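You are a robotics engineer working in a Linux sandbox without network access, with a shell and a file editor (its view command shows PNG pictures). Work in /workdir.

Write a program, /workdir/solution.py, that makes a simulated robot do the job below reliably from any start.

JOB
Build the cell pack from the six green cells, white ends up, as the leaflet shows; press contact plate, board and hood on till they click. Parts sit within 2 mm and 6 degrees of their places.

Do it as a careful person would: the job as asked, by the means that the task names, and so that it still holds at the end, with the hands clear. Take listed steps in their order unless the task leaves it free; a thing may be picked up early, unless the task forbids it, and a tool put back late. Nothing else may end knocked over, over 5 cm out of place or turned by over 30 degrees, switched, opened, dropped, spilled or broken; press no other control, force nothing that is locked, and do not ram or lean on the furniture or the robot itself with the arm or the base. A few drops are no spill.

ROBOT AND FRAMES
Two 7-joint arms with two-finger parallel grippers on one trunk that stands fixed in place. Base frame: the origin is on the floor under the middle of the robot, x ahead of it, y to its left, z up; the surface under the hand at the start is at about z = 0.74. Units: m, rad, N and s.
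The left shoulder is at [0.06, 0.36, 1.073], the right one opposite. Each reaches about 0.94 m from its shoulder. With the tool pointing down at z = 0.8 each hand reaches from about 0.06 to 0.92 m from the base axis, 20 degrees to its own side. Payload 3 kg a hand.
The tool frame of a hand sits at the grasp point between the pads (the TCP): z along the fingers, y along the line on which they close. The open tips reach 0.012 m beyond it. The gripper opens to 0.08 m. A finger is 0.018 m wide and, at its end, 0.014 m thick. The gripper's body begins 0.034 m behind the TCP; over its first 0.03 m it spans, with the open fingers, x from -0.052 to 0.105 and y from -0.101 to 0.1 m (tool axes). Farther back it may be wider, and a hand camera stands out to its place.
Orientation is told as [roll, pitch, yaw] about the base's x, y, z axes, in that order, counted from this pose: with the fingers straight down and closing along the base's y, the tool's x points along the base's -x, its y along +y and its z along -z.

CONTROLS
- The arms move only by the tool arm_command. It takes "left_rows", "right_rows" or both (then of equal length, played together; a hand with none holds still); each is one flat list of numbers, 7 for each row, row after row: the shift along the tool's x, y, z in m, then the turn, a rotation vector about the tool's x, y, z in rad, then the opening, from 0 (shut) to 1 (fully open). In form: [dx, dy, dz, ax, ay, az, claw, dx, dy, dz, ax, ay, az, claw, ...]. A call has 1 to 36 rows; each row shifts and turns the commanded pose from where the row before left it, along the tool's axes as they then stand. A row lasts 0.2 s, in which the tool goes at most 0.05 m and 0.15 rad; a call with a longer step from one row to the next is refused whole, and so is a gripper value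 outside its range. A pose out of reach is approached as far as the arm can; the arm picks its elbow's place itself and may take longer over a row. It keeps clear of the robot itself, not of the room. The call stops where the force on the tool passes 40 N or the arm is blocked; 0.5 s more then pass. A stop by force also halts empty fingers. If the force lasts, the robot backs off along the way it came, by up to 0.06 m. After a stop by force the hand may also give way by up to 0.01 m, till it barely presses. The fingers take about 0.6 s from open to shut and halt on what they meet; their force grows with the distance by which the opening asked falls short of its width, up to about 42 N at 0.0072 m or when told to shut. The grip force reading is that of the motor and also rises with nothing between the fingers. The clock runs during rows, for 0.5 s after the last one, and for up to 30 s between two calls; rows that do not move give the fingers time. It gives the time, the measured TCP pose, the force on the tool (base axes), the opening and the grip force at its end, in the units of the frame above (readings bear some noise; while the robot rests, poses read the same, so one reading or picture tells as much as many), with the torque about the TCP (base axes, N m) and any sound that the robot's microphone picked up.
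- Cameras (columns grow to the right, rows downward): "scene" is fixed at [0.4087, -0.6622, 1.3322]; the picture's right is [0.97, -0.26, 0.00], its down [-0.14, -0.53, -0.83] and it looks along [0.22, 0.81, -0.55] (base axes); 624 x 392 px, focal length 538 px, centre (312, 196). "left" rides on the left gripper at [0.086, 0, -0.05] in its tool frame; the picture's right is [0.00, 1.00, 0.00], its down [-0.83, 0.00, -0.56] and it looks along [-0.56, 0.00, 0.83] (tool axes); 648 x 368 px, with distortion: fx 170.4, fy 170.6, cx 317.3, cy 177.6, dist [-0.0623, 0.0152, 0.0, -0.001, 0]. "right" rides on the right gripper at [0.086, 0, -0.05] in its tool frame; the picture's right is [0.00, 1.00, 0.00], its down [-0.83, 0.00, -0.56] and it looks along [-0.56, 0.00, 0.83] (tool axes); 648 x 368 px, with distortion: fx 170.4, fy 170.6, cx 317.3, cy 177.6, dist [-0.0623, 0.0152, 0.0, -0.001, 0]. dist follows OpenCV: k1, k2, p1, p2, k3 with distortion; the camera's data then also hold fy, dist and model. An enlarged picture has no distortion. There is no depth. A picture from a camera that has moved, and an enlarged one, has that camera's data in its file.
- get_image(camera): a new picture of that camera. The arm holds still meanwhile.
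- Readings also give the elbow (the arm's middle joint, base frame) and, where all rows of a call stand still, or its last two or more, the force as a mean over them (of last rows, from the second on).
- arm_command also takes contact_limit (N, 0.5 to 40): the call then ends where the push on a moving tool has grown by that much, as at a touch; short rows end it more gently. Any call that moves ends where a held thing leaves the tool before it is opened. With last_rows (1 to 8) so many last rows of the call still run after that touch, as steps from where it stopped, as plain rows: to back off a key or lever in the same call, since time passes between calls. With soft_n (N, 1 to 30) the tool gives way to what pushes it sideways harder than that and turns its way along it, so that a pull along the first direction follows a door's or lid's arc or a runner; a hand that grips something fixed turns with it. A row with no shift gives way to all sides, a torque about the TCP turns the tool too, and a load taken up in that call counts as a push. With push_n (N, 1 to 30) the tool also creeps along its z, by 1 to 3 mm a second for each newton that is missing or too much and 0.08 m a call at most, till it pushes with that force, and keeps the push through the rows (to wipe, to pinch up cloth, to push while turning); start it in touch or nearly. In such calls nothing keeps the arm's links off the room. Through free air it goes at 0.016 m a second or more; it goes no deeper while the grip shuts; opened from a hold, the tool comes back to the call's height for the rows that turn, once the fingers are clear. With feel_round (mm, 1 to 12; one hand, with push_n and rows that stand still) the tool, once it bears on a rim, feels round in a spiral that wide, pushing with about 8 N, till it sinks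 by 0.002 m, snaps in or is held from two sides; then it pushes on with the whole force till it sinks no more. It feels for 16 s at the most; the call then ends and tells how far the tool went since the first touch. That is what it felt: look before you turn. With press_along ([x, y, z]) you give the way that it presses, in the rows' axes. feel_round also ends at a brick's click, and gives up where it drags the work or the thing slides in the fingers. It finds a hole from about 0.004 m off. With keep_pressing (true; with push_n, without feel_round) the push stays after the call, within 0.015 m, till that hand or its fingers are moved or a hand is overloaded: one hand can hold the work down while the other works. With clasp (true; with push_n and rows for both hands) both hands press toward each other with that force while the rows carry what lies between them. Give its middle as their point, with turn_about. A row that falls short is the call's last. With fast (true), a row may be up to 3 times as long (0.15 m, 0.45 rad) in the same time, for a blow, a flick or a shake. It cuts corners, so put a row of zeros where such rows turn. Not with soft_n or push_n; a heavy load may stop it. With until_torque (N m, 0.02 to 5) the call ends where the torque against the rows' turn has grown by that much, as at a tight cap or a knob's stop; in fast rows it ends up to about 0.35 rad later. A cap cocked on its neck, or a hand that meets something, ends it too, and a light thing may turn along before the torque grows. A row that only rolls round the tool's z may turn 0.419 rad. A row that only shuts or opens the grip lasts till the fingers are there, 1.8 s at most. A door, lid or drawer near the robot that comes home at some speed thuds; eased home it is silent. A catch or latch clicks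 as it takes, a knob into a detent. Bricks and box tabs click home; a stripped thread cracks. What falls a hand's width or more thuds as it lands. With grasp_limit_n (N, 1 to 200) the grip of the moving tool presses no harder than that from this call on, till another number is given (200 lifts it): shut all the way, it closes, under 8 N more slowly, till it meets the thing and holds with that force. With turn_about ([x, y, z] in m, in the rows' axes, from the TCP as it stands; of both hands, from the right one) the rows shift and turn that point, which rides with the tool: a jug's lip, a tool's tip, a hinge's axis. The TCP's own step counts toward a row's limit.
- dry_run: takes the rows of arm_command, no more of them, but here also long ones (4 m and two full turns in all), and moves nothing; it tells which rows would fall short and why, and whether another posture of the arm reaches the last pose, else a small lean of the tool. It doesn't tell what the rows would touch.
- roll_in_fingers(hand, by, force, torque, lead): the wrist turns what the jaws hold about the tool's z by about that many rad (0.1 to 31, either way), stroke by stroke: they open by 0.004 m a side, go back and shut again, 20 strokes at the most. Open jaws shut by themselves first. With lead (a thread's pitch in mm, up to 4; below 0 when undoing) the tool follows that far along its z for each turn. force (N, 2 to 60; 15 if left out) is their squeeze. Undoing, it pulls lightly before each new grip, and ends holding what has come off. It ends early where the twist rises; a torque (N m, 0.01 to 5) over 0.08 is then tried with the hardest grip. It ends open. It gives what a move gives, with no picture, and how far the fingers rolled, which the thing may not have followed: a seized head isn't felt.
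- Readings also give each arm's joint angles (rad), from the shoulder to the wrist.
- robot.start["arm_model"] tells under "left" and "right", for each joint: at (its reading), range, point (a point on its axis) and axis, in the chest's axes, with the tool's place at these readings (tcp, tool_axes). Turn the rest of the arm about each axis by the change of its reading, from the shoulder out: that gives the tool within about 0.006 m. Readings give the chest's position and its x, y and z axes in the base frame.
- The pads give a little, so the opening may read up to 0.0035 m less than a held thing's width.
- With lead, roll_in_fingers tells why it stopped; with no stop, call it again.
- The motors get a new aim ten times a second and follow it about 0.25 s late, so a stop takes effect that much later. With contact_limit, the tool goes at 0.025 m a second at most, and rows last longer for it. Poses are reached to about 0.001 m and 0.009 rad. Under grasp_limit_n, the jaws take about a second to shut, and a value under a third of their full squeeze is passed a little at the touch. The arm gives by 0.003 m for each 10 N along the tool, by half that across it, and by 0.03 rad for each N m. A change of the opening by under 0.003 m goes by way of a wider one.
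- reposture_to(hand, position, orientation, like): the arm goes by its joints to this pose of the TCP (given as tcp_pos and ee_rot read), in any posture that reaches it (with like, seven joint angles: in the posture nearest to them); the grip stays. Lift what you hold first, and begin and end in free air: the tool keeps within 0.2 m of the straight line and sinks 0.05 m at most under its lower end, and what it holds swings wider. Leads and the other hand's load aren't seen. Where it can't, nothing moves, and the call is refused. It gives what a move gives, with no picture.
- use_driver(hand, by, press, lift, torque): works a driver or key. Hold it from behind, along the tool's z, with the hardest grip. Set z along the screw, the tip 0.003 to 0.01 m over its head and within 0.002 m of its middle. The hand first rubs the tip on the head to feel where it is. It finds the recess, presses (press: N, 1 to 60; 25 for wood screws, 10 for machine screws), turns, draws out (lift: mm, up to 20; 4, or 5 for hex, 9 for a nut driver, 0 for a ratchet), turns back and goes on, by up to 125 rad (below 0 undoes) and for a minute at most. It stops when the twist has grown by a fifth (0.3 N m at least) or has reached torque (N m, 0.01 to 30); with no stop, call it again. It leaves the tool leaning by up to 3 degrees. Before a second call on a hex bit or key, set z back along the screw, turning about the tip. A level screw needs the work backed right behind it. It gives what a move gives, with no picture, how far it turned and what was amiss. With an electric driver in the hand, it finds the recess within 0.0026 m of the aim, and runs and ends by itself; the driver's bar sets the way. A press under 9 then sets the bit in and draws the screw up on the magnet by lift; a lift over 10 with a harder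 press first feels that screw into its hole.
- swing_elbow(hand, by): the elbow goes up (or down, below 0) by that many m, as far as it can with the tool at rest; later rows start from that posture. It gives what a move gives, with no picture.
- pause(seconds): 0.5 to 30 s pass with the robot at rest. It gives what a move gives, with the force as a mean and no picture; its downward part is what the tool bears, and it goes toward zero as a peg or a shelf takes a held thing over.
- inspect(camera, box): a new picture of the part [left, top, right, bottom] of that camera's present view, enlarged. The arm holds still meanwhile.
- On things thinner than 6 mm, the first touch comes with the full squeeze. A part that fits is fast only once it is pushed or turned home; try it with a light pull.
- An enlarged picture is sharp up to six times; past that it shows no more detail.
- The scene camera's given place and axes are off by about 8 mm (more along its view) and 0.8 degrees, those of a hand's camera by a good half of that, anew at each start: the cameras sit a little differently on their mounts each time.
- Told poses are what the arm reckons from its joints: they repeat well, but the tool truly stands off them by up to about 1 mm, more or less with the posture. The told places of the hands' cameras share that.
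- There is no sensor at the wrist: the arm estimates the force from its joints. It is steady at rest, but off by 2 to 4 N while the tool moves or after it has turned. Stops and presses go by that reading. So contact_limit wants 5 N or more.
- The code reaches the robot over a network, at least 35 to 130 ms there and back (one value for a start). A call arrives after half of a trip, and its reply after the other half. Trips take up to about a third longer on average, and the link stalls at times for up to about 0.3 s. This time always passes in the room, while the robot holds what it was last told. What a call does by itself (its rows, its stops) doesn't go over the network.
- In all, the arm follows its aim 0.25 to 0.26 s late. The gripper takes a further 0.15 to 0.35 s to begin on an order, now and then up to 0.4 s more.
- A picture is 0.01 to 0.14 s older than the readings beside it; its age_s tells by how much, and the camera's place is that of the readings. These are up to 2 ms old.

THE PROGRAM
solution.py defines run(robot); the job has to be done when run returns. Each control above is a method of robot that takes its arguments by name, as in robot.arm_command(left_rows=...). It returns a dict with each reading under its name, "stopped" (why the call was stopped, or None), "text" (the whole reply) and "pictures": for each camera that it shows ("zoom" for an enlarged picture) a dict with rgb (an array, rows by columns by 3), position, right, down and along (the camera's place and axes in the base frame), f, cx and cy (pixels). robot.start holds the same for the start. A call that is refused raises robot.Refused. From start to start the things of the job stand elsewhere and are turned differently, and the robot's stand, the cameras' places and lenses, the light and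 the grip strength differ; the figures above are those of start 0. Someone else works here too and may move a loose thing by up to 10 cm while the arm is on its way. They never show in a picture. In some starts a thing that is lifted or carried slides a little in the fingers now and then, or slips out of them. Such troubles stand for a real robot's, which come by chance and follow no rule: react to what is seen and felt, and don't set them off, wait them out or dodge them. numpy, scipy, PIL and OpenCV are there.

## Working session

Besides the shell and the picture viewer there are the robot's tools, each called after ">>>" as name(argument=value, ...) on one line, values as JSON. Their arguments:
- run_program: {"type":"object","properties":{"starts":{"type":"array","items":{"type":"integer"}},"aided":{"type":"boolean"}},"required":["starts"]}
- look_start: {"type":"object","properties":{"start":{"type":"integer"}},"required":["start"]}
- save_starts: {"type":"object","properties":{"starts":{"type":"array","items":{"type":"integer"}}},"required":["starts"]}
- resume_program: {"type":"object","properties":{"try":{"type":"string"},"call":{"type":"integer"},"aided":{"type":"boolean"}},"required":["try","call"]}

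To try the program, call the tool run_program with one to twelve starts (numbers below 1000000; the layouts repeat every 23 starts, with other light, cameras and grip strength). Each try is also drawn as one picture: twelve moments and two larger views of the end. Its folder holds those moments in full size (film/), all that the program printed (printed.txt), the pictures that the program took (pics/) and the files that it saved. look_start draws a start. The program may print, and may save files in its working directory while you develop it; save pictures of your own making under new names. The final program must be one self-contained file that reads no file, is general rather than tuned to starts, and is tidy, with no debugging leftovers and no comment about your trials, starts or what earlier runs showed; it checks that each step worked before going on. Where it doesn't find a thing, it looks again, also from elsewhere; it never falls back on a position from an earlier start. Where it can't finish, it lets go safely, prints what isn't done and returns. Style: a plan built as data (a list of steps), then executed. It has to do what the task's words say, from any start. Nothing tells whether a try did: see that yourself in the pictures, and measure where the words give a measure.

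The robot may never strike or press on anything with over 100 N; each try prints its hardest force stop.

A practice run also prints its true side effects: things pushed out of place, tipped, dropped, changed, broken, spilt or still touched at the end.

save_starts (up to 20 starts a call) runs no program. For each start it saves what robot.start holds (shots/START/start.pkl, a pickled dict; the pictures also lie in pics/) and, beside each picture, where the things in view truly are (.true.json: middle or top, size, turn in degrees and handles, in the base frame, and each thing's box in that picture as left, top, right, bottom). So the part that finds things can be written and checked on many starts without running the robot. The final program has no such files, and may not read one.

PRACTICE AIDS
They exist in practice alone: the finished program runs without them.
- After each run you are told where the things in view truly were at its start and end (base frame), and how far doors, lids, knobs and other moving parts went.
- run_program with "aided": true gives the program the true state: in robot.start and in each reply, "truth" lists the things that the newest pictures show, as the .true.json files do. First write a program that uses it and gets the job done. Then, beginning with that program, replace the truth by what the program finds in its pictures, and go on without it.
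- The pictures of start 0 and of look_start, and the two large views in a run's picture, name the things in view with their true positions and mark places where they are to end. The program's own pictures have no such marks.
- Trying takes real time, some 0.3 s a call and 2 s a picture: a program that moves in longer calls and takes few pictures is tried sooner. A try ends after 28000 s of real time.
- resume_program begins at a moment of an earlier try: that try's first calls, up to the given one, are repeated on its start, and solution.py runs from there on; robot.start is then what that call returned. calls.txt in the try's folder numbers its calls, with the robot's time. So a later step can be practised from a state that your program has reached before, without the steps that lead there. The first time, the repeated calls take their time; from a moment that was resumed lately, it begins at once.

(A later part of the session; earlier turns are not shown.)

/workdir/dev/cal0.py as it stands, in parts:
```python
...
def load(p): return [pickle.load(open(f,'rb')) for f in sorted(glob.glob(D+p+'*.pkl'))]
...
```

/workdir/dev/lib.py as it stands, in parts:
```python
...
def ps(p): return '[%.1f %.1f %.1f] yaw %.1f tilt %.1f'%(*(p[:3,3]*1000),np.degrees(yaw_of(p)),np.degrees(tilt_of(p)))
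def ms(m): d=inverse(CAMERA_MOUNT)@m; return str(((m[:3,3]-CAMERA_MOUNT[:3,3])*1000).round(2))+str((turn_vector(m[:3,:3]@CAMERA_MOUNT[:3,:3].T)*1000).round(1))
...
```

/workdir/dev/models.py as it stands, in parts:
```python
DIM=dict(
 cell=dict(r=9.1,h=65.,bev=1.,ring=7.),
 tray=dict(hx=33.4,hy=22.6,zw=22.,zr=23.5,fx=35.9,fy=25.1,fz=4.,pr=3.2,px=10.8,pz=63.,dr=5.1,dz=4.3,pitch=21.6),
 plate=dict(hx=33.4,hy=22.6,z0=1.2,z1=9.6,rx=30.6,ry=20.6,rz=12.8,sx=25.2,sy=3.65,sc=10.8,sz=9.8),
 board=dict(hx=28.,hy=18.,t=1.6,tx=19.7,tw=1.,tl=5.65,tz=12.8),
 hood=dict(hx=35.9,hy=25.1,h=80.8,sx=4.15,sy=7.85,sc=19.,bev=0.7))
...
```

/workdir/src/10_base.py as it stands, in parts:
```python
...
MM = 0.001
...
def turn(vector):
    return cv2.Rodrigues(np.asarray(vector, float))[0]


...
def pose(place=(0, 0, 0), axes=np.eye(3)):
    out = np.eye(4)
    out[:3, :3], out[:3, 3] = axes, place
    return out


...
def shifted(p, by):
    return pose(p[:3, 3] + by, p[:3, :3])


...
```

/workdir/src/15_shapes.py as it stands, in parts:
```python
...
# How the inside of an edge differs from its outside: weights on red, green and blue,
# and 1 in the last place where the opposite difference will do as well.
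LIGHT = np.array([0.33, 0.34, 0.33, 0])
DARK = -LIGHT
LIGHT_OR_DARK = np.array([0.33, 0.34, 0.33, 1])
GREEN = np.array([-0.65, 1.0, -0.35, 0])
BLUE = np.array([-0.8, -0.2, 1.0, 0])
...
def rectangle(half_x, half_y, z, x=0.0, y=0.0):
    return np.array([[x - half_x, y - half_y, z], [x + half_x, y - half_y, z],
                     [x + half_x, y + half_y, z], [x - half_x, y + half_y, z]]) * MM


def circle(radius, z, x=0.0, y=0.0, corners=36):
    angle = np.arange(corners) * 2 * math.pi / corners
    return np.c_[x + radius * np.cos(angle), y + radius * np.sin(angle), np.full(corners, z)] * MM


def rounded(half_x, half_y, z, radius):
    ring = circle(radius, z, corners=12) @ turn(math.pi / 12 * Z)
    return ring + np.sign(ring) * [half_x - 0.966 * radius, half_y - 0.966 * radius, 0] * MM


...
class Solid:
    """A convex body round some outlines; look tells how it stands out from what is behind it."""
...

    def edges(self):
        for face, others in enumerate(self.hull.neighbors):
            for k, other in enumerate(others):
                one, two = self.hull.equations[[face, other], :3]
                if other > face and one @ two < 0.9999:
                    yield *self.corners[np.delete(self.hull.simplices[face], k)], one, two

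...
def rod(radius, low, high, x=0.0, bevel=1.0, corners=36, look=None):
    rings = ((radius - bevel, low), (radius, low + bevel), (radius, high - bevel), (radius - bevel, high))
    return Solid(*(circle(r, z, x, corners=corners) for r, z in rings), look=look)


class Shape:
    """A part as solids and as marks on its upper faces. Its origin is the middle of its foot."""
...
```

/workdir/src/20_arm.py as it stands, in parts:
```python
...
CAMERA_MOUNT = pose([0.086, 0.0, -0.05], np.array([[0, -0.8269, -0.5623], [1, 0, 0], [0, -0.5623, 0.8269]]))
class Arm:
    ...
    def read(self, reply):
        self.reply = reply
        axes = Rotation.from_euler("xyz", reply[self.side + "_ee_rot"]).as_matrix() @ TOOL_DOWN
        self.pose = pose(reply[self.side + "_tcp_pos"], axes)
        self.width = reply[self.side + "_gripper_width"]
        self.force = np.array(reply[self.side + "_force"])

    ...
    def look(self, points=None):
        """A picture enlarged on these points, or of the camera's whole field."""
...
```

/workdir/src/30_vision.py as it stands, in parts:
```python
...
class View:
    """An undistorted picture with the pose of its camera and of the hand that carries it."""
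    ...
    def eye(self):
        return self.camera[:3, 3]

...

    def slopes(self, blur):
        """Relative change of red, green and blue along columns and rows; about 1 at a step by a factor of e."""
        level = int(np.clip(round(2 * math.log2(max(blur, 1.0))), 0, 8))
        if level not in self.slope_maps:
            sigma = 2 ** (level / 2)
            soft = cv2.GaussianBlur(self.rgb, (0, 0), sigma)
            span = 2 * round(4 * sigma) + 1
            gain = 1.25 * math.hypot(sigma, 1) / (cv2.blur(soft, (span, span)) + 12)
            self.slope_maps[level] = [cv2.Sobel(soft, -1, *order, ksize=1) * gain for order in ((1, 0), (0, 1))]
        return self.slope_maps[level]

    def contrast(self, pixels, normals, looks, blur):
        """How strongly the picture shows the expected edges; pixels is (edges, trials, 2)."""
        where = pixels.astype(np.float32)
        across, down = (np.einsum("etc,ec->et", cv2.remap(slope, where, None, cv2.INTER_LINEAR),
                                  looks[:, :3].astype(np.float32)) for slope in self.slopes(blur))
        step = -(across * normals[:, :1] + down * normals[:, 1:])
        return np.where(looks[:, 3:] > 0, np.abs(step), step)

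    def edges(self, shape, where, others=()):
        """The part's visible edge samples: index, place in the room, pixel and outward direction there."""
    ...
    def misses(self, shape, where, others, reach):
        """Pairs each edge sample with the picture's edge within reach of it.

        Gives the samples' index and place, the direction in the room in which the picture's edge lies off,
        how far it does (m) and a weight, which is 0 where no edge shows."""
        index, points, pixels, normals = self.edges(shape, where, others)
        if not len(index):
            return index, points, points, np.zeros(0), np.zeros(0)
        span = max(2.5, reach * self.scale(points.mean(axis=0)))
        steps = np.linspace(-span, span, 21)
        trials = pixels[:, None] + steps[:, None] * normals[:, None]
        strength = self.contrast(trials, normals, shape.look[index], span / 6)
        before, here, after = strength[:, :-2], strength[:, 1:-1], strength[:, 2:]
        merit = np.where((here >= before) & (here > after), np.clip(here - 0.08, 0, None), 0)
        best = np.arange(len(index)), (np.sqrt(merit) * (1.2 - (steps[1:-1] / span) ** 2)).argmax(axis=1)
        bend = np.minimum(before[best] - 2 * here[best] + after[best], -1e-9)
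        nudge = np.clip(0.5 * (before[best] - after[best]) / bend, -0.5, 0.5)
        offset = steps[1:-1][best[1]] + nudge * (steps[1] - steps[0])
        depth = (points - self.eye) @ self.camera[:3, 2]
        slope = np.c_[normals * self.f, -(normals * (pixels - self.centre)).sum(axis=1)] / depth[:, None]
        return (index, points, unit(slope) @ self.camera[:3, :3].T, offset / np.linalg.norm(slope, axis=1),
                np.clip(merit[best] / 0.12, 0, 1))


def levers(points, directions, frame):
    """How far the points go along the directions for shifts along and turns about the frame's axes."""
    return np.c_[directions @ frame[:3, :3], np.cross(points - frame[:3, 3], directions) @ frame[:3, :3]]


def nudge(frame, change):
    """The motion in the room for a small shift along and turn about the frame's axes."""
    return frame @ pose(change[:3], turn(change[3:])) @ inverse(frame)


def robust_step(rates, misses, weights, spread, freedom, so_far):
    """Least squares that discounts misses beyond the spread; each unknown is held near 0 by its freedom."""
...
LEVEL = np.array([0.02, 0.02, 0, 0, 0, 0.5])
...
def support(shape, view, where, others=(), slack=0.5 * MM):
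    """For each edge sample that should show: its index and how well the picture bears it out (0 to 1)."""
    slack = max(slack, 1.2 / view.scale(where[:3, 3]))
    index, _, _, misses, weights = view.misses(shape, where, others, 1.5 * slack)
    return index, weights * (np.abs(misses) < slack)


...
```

View /workdir/dev/v.png

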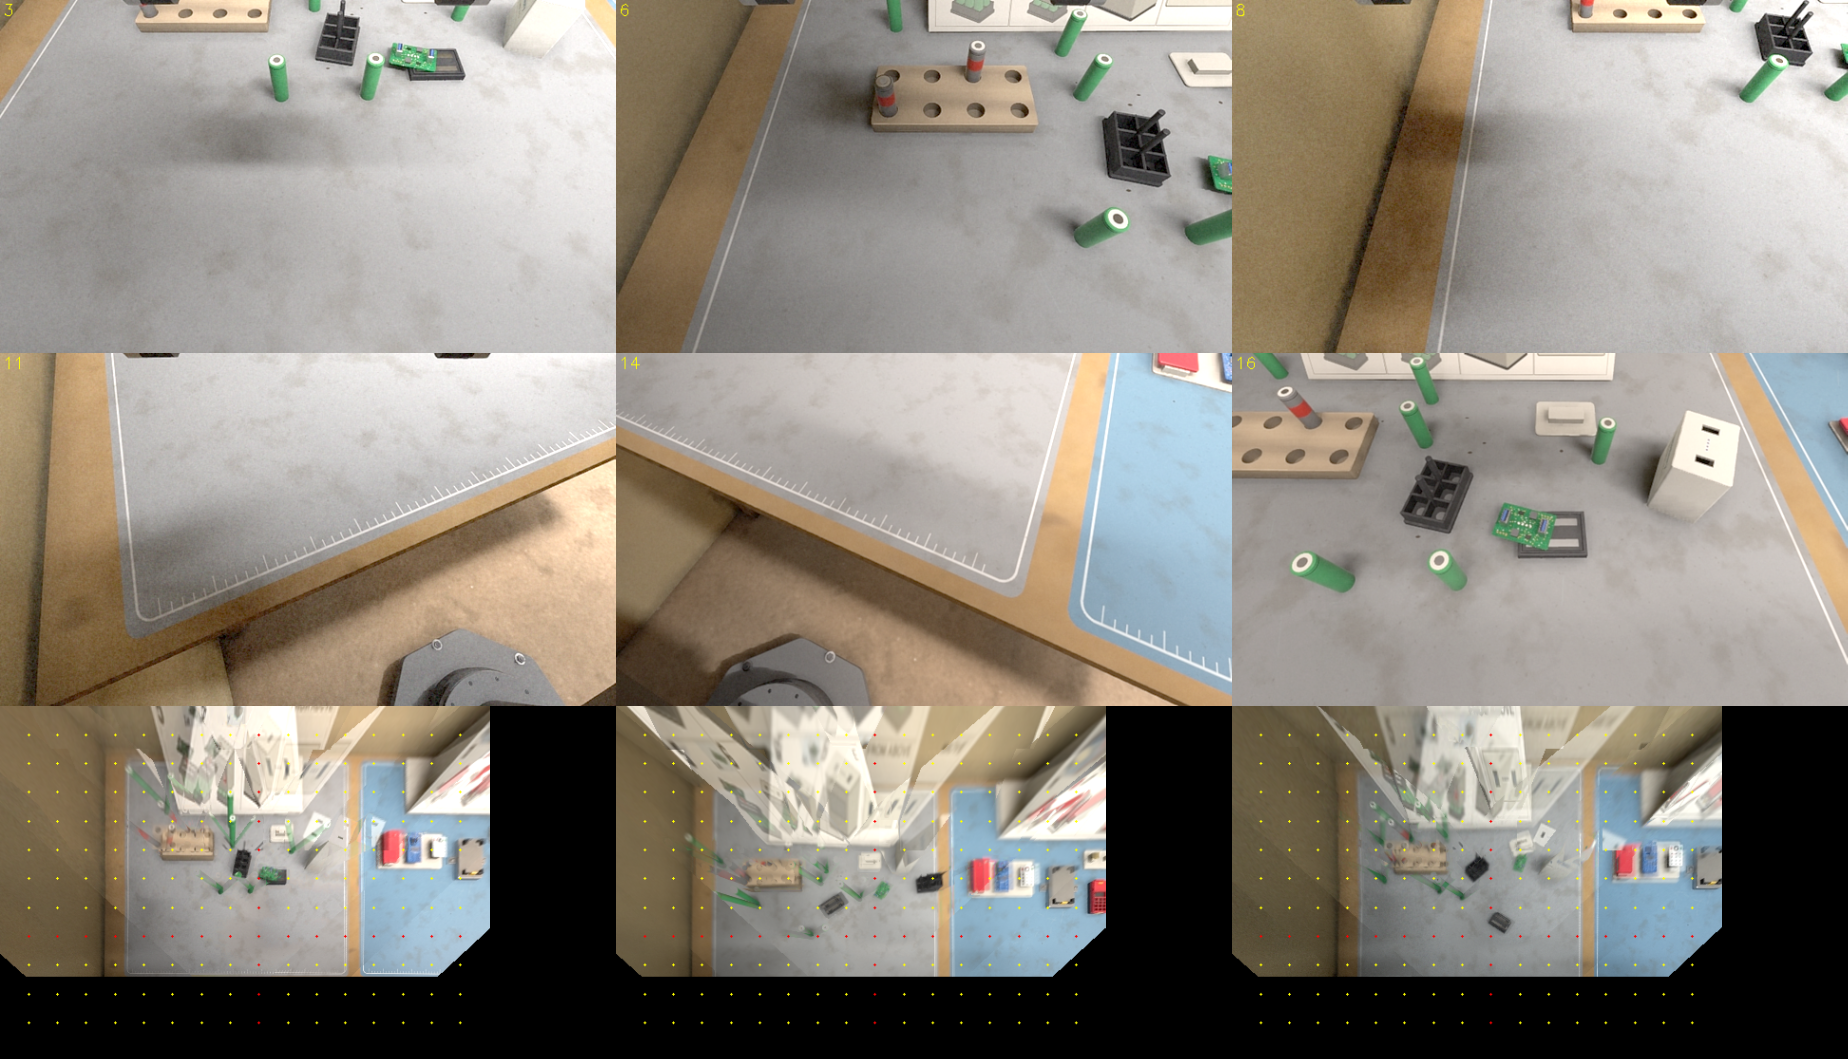

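```bash
cd /workdir
python3 - <<'E'
p='/workdir/src/30_vision.py';s=open(p).read()
a=s.index('    def slopes(');b=s.index('    def edges(')
s=s[:a]+'''    def slopes(self, blur):
        """Steps of red, green and blue along columns and along rows, and the brightness round each pixel."""
        level = int(np.clip(round(2 * math.log2(max(blur, 1.0))), 0, 8))
        if level not in self.slope_maps:
            sigma = 2 ** (level / 2)
            soft = cv2.GaussianBlur(self.rgb, (0, 0), sigma)
            span = 2 * round(3 * sigma) + 1
            self.slope_maps[level] = [1.25 * math.hypot(sigma, 1) * cv2.Sobel(soft, -1, *order, ksize=1)
                                      for order in ((1, 0), (0, 1))] + [cv2.blur(soft, (span, span))]
        return self.slope_maps[level]

    def contrast(self, pixels, normals, looks, blur, around):
        """How strongly the pixels (edges, trials, 2) show the expected edges, against the brightness around."""
        across, down, level = (cv2.remap(image, where.astype(np.float32), None, cv2.INTER_LINEAR)
                               for image, where in zip(self.slopes(blur), (pixels, pixels, around)))
        normals, looks = normals.astype(np.float32)[:, None], looks.astype(np.float32)
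        steps = -(across * normals[..., :1] + down * normals[..., 1:]) / (level + 10)
        return (steps @ looks[:, :3, None])[..., 0] + looks[:, 3:] * np.abs(steps[..., 1])

'''+s[b:]
s=s.replace("shape.look[index], span / 6)","shape.look[index], span / 6, pixels[:, None])")
open(p,'w').write(s)
p='/workdir/src/15_shapes.py';s=open(p).read()
s=s.replace("# and 1 in the last place where the opposite difference will do as well.","# and last the weight of a step in brightness either way.").replace("LIGHT_OR_DARK = np.array([0.33, 0.34, 0.33, 1])","LIGHT_OR_DARK = np.array([0, 0, 0, 1.0])")
open(p,'w').write(s)
E
cd dev; cat > dims2.py <<'E'
exec(open('lib.py').read());exec(open('models.py').read())
from scipy.spatial import cKDTree
DIM['cell'].update(h=65,br=4.,bz=65.1);DIM['tray'].update(fz=5.5,zw=23,zr=24.2);DIM['hood'].update(rr=2.)
for k in('dr','dz','pitch'):DIM['tray'].pop(k)
_m=make
def make(n,**d):
    D=type('D',(),d)
    if n=='cell': return Shape(n,[rod(D.r,0,D.h,bevel=D.bev,look=GREEN)],[(circle(D.ring,D.h),-GREEN),(circle(D.br,D.bz),LIGHT_OR_DARK)])
    if n=='hood': return Shape(n,[Solid(rounded(D.hx,D.hy,0,D.rr),rounded(D.hx,D.hy,D.h-D.bev,D.rr),rounded(D.hx-D.bev,D.hy-D.bev,D.h,D.rr),look=LIGHT_OR_DARK)],[(rectangle(D.sx,D.sy,D.h,x=s*D.sc),DARK) for s in(-1,1)]+[(circle(1,D.h,x=x,corners=6),BLUE) for x in(-6,-2,2,6)])
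    if n=='tray': return Shape(n,[Solid(rounded(D.fx,D.fy,0,2),rounded(D.fx,D.fy,D.fz,2),look=DARK)]+_m(n,**d).solids[1:])
    return _m(n,**d)
M0={'left':[-0.0033,0.0035,-0.0035,-0.0135,0.003,0.003],'right':[-0.001,0.0007,0.0042,0.004,0.001,-0.002]}
for h,L in (('left',[('cell',[.6236,.4049],0),('tray',[.5435,.2167],23)]),('right',[('plate',[.691,-.1796],77),('board',[.6065,-.12],24),('hood',[.7582,.031],9.6)])):
    m=pose(CAMERA_MOUNT[:3,3]+M0[h][:3],turn(M0[h][3:])@CAMERA_MOUNT[:3,:3]);O=[]
    for n,p,yaw in L:
        V=[]
        for f in sorted(glob.glob('../runs/007_start2/%s*.pkl'%n)):
            z=pickle.load(open(f,'rb'));H=pose(*z['tcp']);V.append(View(z,H@m,H,0.08))
        O.append(dict(n=n,V=V,d=dict(DIM[n]),W=pose([*p,.7402],turn(np.radians(yaw)*Z))))
    N=7+sum(6+len(o['d']) for o in O)
    for it in range(7):
        rows=[];c=7;fr=[5*MM]*3+[.01]*3+[.003];sf=[0]*7
        for o in O:
            d=o['d'];S=make(o['n'],**d);dS=[];W=o['W'];o['S']=S
            for k in d:
                S2=make(o['n'],**{**d,k:d[k]+0.002});dd,ii=cKDTree(S2.at).query(S.at);dS.append(np.where(dd[:,None]<1e-5,(S2.at[ii]-S.at)/2e-6,0))
            for v in o['V']:
                v.camera=v.hand@m;idx,pts,di,mi,w=v.misses(S,W,(),(1.2 if it<3 else .7)*MM);J=np.zeros((len(idx),N))
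                J[:,:6]=-levers(pts,di,v.camera);J[:,6]=di[:,2];J[:,c:c+6]=levers(pts,di,pose(W[:3,3]));J[:,c+6:c+6+len(d)]=np.array([((q[idx]@W[:3,:3].T)*di).sum(1) for q in dS]).T
                rows.append((J,mi,w))
            o['c']=c;c+=6+len(d);fr+=list(LEVEL)+[0.5*MM]*len(d);sf+=[0]*6+[(d[k]-DIM[o['n']][k])*MM for k in d]
        st=robust_step(*map(np.concatenate,zip(*rows)),0.35*MM,np.array(fr),np.array(sf));m=m@pose(st[:3],turn(st[3:6]))
        for o in O:
            c=o['c'];o['W']=shifted(nudge(pose(o['W'][:3,3]),st[c:c+6])@o['W'],st[6]*Z)
            for k,s in zip(o['d'],st[c+6:]): o['d'][k]=round(float(o['d'][k]+s*1000),2)
    print(h,ms(m))
    for o in O: print(o['n'],ps(o['W']),o['d'],np.round([support(o['S'],v,o['W'],slack=.3*MM)[1].mean() for v in o['V']],2))
z=pickle.load(open('../runs/005_start2/g0.pkl','rb'));v=View(z,pose(z['position'],np.c_[z['right'],z['down'],z['along']]))
for nm,c,r,y in (('camlow',274,266,-15),('camout',229,222,-15),('camtop',266,194,-15),('camin',308,238,15),('boxlow',559,270,-20),('boxtop',559,197,-20),('boxin',508,272,20),('tip',450,399,-50),('bodylow',450,285,-60),('wristL',363,60,0),('wristR',541,60,0)):
    px=np.array([647-c/1.2,371-r/1.2]);ray=v.camera[:3,:3]@np.r_[(px-v.centre)/v.f,1];P=v.eye+ray*(0.1+y*MM-v.eye[1])/ray[1];print(nm,((P-[.42,.1,.85])*[-1000,0,-1000]).round())
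E
python3 dims2.py
```

```text
left [-3.03  3.42 -3.35][-13.8   2.1   2.7]
cell [623.6 405.0 740.1] yaw -23.9 tilt 0.0 {'r': 9.11, 'h': 64.69, 'bev': 0.96, 'ring': 7.05, 'br': 3.74, 'bz': 65.15} [0.83 0.86 0.86 0.78 0.96 0.97]
tray [543.4 216.6 740.1] yaw 22.9 tilt 0.0 {'hx': 33.4, 'hy': 22.62, 'zw': 22.71, 'zr': 23.79, 'fx': 35.68, 'fy': 24.98, 'fz': 5.69, 'pr': 3.19, 'px': 10.7, 'pz': 63.35} [0.65 0.75 0.62 0.9  0.72 0.69 0.95 0.99]
right [-1.22  0.87  4.22][ 4.6  1.9 -0.8]
plate [691.0 -179.6 740.5] yaw 76.8 tilt 0.0 {'hx': 33.28, 'hy': 22.6, 'z0': 0.9, 'z1': 9.5, 'rx': 30.73, 'ry': 21.24, 'rz': 12.34, 'sx': 25.05, 'sy': 3.56, 'sc': 10.68, 'sz': 9.94} [1.   0.8  1.   0.98 0.9  1.   0.89 0.93]
board [606.6 -119.8 740.5] yaw 24.2 tilt 0.0 {'hx': 27.83, 'hy': 17.84, 't': 1.38, 'tx': 19.8, 'tw': 1.05, 'tl': 5.8, 'tz': 13.04} [0.74 0.9  0.98 0.87 0.86 0.79 0.95 0.82]
hood [758.5 31.3 740.5] yaw 9.8 tilt 0.0 {'hx': 35.63, 'hy': 24.94, 'h': 80.49, 'sx': 4.22, 'sy': 7.92, 'sc': 18.95, 'bev': 0.83, 'rr': 1.98} [0.92 0.9  0.91 0.79 0.91 0.91 0.91]
camlow [ 88.  -0. -51.]
camout [110.  -0. -72.]
camtop [ 92.  -0. -85.]
camin [ 80.   0. -69.]
boxlow [-51.  -0. -48.]
boxtop [-51.  -0. -83.]
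boxin [-31.   0. -52.]
tip [ 1. -0. 11.]
bodylow [  1.  -0. -38.]
wristL [  46.    0. -156.]
wristR [ -45.    0. -156.]
```

```bash
cd /workdir && ls . src dev runs && cat src/10_base.py src/15_shapes.py
```

```text
.:
dev
pics
runs
shots
solution.py
src
start0

dev:
base.py
cal0.py
dims.py
dims2.py
e1.py
e2.py
e3.py
exp.sh
lay.py
lay2.py
lib.py
models.py
mont.py
r1.py
show.py
spy.py
t1.py
v.png

runs:
003_start2
004_start2
005_start2
006_start2
007_start2
008_start2
009_start1
009_start11
009_start13
009_start14
009_start3
009_start5
009_start7
009_start8

src:
10_base.py
15_shapes.py
20_arm.py
30_vision.py
"""Builds the cell pack: six cells into the tray, then contact plate, board and hood."""
import math
from dataclasses import dataclass, field

import cv2
import numpy as np
from scipy.spatial import ConvexHull
from scipy.spatial.transform import Rotation

MM = 0.001
X, Y, Z = np.eye(3)
TOOL_DOWN = np.diag([-1.0, 1.0, -1.0])


class Trouble(Exception):
    """A step went wrong in a way that a new look and another try may mend."""


# ---------------------------------------------------------------- poses (4 x 4 matrices)

def turn(vector):
    return cv2.Rodrigues(np.asarray(vector, float))[0]


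def turn_vector(matrix):
    return Rotation.from_matrix(matrix).as_rotvec()


def pose(place=(0, 0, 0), axes=np.eye(3)):
    out = np.eye(4)
    out[:3, :3], out[:3, 3] = axes, place
    return out


def inverse(p):
    return pose(-p[:3, :3].T @ p[:3, 3], p[:3, :3].T)


def apply(p, points):
    return np.asarray(points, float) @ p[:3, :3].T + p[:3, 3]


def shifted(p, by):
    return pose(p[:3, 3] + by, p[:3, :3])


def at_height(p, z):
    return shifted(p, (z - p[2, 3]) * Z)


def unit(v):
    return v / np.maximum(np.linalg.norm(v, axis=-1, keepdims=True), 1e-12)


def wrap(angle, period=2 * math.pi):
    return (angle + period / 2) % period - period / 2


def heading(angle):
    return np.array([math.cos(angle), math.sin(angle), 0.0])


def lean_and_yaw(axes):
    """Splits a rotation into a turn about the vertical and a lean (level rotation vector) after it."""
    lean = unit(np.cross(Z, axes[:, 2])) * math.acos(np.clip(axes[2, 2], -1, 1))
    level = turn(-lean) @ axes
    return lean, math.atan2(level[1, 0], level[0, 0])


def tilt_of(p):
    return math.acos(np.clip(p[2, 2], -1, 1))


def yaw_of(p):
    return lean_and_yaw(p[:3, :3])[1]


def apart(a, b):
    return float(np.linalg.norm(a[:3, 3] - b[:3, 3]))


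def close(a, b, distance, angle):
    return apart(a, b) < distance and np.linalg.norm(turn_vector(a[:3, :3].T @ b[:3, :3])) < angle


def tool_axes(yaw, pitch=0.0):
    """The camera faces along yaw; with a positive pitch it looks more steeply down."""
    return turn(yaw * Z) @ turn(pitch * Y) @ TOOL_DOWN


# ---------------------------------------------------------------- shapes (sizes are given in mm)

# How the inside of an edge differs from its outside: weights on red, green and blue,
# and last the weight of a step in brightness either way.
LIGHT = np.array([0.33, 0.34, 0.33, 0])
DARK = -LIGHT
LIGHT_OR_DARK = np.array([0, 0, 0, 1.0])
GREEN = np.array([-0.65, 1.0, -0.35, 0])
BLUE = np.array([-0.8, -0.2, 1.0, 0])
RED = np.array([1.0, -0.8, -0.2, 0])
TAN = np.array([1.0, 0.0, -1.0, 0])


def rectangle(half_x, half_y, z, x=0.0, y=0.0):
    return np.array([[x - half_x, y - half_y, z], [x + half_x, y - half_y, z],
                     [x + half_x, y + half_y, z], [x - half_x, y + half_y, z]]) * MM


def circle(radius, z, x=0.0, y=0.0, corners=36):
    angle = np.arange(corners) * 2 * math.pi / corners
    return np.c_[x + radius * np.cos(angle), y + radius * np.sin(angle), np.full(corners, z)] * MM


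def rounded(half_x, half_y, z, radius):
    ring = circle(radius, z, corners=12) @ turn(math.pi / 12 * Z)
    return ring + np.sign(ring) * [half_x - 0.966 * radius, half_y - 0.966 * radius, 0] * MM


def spaced(a, b, gap):
    count = max(1, round(np.linalg.norm(b - a) / gap))
    return a + np.outer((np.arange(count) + 0.5) / count, b - a)


class Solid:
    """A convex body round some outlines; look tells how it stands out from what is behind it."""

    def __init__(self, *outlines, look=None):
        self.corners, self.look = np.vstack(outlines), look
        self.hull = ConvexHull(self.corners)
        planes = np.unique(self.hull.equations.round(6), axis=0)
        self.normals, self.offsets = planes[:, :3], planes[:, 3]

    def edges(self):
        for face, others in enumerate(self.hull.neighbors):
            for k, other in enumerate(others):
                one, two = self.hull.equations[[face, other], :3]
                if other > face and one @ two < 0.9999:
                    yield *self.corners[np.delete(self.hull.simplices[face], k)], one, two

    def distance(self, points):
        return (points @ self.normals.T + self.offsets).max(axis=1)

    def crossing(self, eye, points, grown=0.0):
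        """Where the rays from the eye enter the body, in parts of the way to the points; inf for a miss."""
        start = self.normals @ eye + self.offsets - grown
        rate = (points - eye) @ self.normals.T
        share = -start / np.where(np.abs(rate) < 1e-12, 1e-12, rate)
        enter = np.where(rate < 0, share, 0).max(axis=1)
        leave = np.where(rate >= 0, share, np.inf).min(axis=1)
        return np.where(enter < leave, enter, np.inf)

    def surface(self, gap):
        points = [self.corners]
        for a, b, c in self.corners[self.hull.simplices]:
            count = math.ceil(max(np.linalg.norm([b - a, c - a], axis=1)) / gap)
            u, v = np.mgrid[:count + 1, :count + 1].reshape(2, -1) / count
            points.append((a + np.outer(u, b - a) + np.outer(v, c - a))[u + v <= 1.0001])
        points = np.vstack(points)
        return points[np.unique(np.round(points / gap), axis=0, return_index=True)[1]]


def block(half_x, half_y, low, high, x=0.0, y=0.0, look=None):
    return Solid(rectangle(half_x, half_y, low, x, y), rectangle(half_x, half_y, high, x, y), look=look)


def rod(radius, low, high, x=0.0, bevel=1.0, corners=36, look=None):
    rings = ((radius - bevel, low), (radius, low + bevel), (radius, high - bevel), (radius - bevel, high))
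    return Solid(*(circle(r, z, x, corners=corners) for r, z in rings), look=look)


class Shape:
    """A part as solids and as marks on its upper faces. Its origin is the middle of its foot."""

    def __init__(self, name, solids, marks=(), gap=2 * MM):
        self.name, self.solids = name, solids
        corners = np.vstack([solid.corners for solid in solids])
        self.half = np.abs(corners[:, :2]).max(axis=0)
        self.height = corners[:, 2].max()
        self.middle = self.height / 2 * Z
        self.radius = np.linalg.norm(corners - self.middle, axis=1).max()
        self.cloud = np.vstack([solid.surface(2 * gap) for solid in solids])
        samples = []
        for solid in solids:
            if solid.look is not None:
                for a, b, one, two in solid.edges():
                    samples += [(p, unit(b - a), unit(one + two), one, two, solid.look) for p in spaced(a, b, gap)]
        outlines = len(samples)
        for outline, look in marks:
            up = unit(np.cross(outline[1] - outline[0], outline[2] - outline[1]))
            for a, b in zip(outline, np.roll(outline, -1, axis=0)):
                samples += [(p, unit(b - a), np.cross(unit(b - a), up), up, up, look) for p in spaced(a, b, gap)]
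        self.at, self.way, self.out, self.face_one, self.face_two, self.look = map(np.array, zip(*samples))
        self.is_mark = np.arange(len(samples)) >= outlines

    def shown(self, eye):
        """The edge samples that an eye at this place in the part's frame sees."""
        sight = unit(eye - self.at)
        one, two = (sight * self.face_one).sum(axis=1), (sight * self.face_two).sum(axis=1)
        index = np.flatnonzero(np.where(self.is_mark, one > 0.2, one * two < 0))
        mark = self.is_mark[index]
        beside = self.at[index] + 0.5 * MM * self.out[index] + 0.2 * MM * self.face_one[index] * mark[:, None]
        nearest = np.min([solid.crossing(eye, beside) for solid in self.solids], axis=0)
        return index[np.where(mark, nearest > 1, np.isinf(nearest))]


PITCH = 21.4
BOTH = (-1, 1)

CELL = Shape("cell", [rod(9.1, 0, 64.9, look=GREEN)], [(circle(7.1, 64.9), -GREEN)])
TRAY = Shape("tray", [
    Solid(rounded(35.8, 25.1, 0, 2), rounded(35.8, 25.1, 4, 2), look=DARK),
    Solid(rectangle(33.3, 22.6, 4), rectangle(33.3, 22.6, 22), rectangle(32.3, 21.6, 23.2), look=DARK),
    *(rod(3.15, 20, 63, x=s * PITCH / 2, corners=16, look=DARK) for s in BOTH)])
PLATE = Shape("contact plate", [
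    block(33.3, 22.6, 1, 9.8, look=DARK),
    *(block(1, 21, 9.8, 12.6, x=s * 29.8, look=DARK) for s in BOTH),
    *(block(30.8, 1, 9.8, 12.6, y=s * 20, look=DARK) for s in BOTH)],
    [(rectangle(25.1, 3.6, 10, y=s * PITCH / 2), LIGHT) for s in BOTH])
BOARD = Shape("board", [
    block(27.85, 17.85, 0.2, 1.4, look=GREEN), *(block(3.5, 7.2, 1.4, 12.8, x=s * 19) for s in BOTH)],
    [(rectangle(1.15, 5.75, 12.9, x=s * 19.75), BLUE) for s in BOTH])
HOOD = Shape("hood", [
    Solid(rounded(35.8, 25.1, 0, 2), rounded(35.8, 25.1, 80.3, 2), rounded(35.3, 24.6, 80.8, 2), look=LIGHT_OR_DARK)],
    [(rectangle(4.15, 7.85, 80.8, x=s * 19), DARK) for s in BOTH]
    + [(circle(1, 80.8, x=x, corners=6), BLUE) for x in (-6, -2, 2, 6)])


@dataclass(eq=False)
class Thing:
    shape: Shape
    pose: np.ndarray
```

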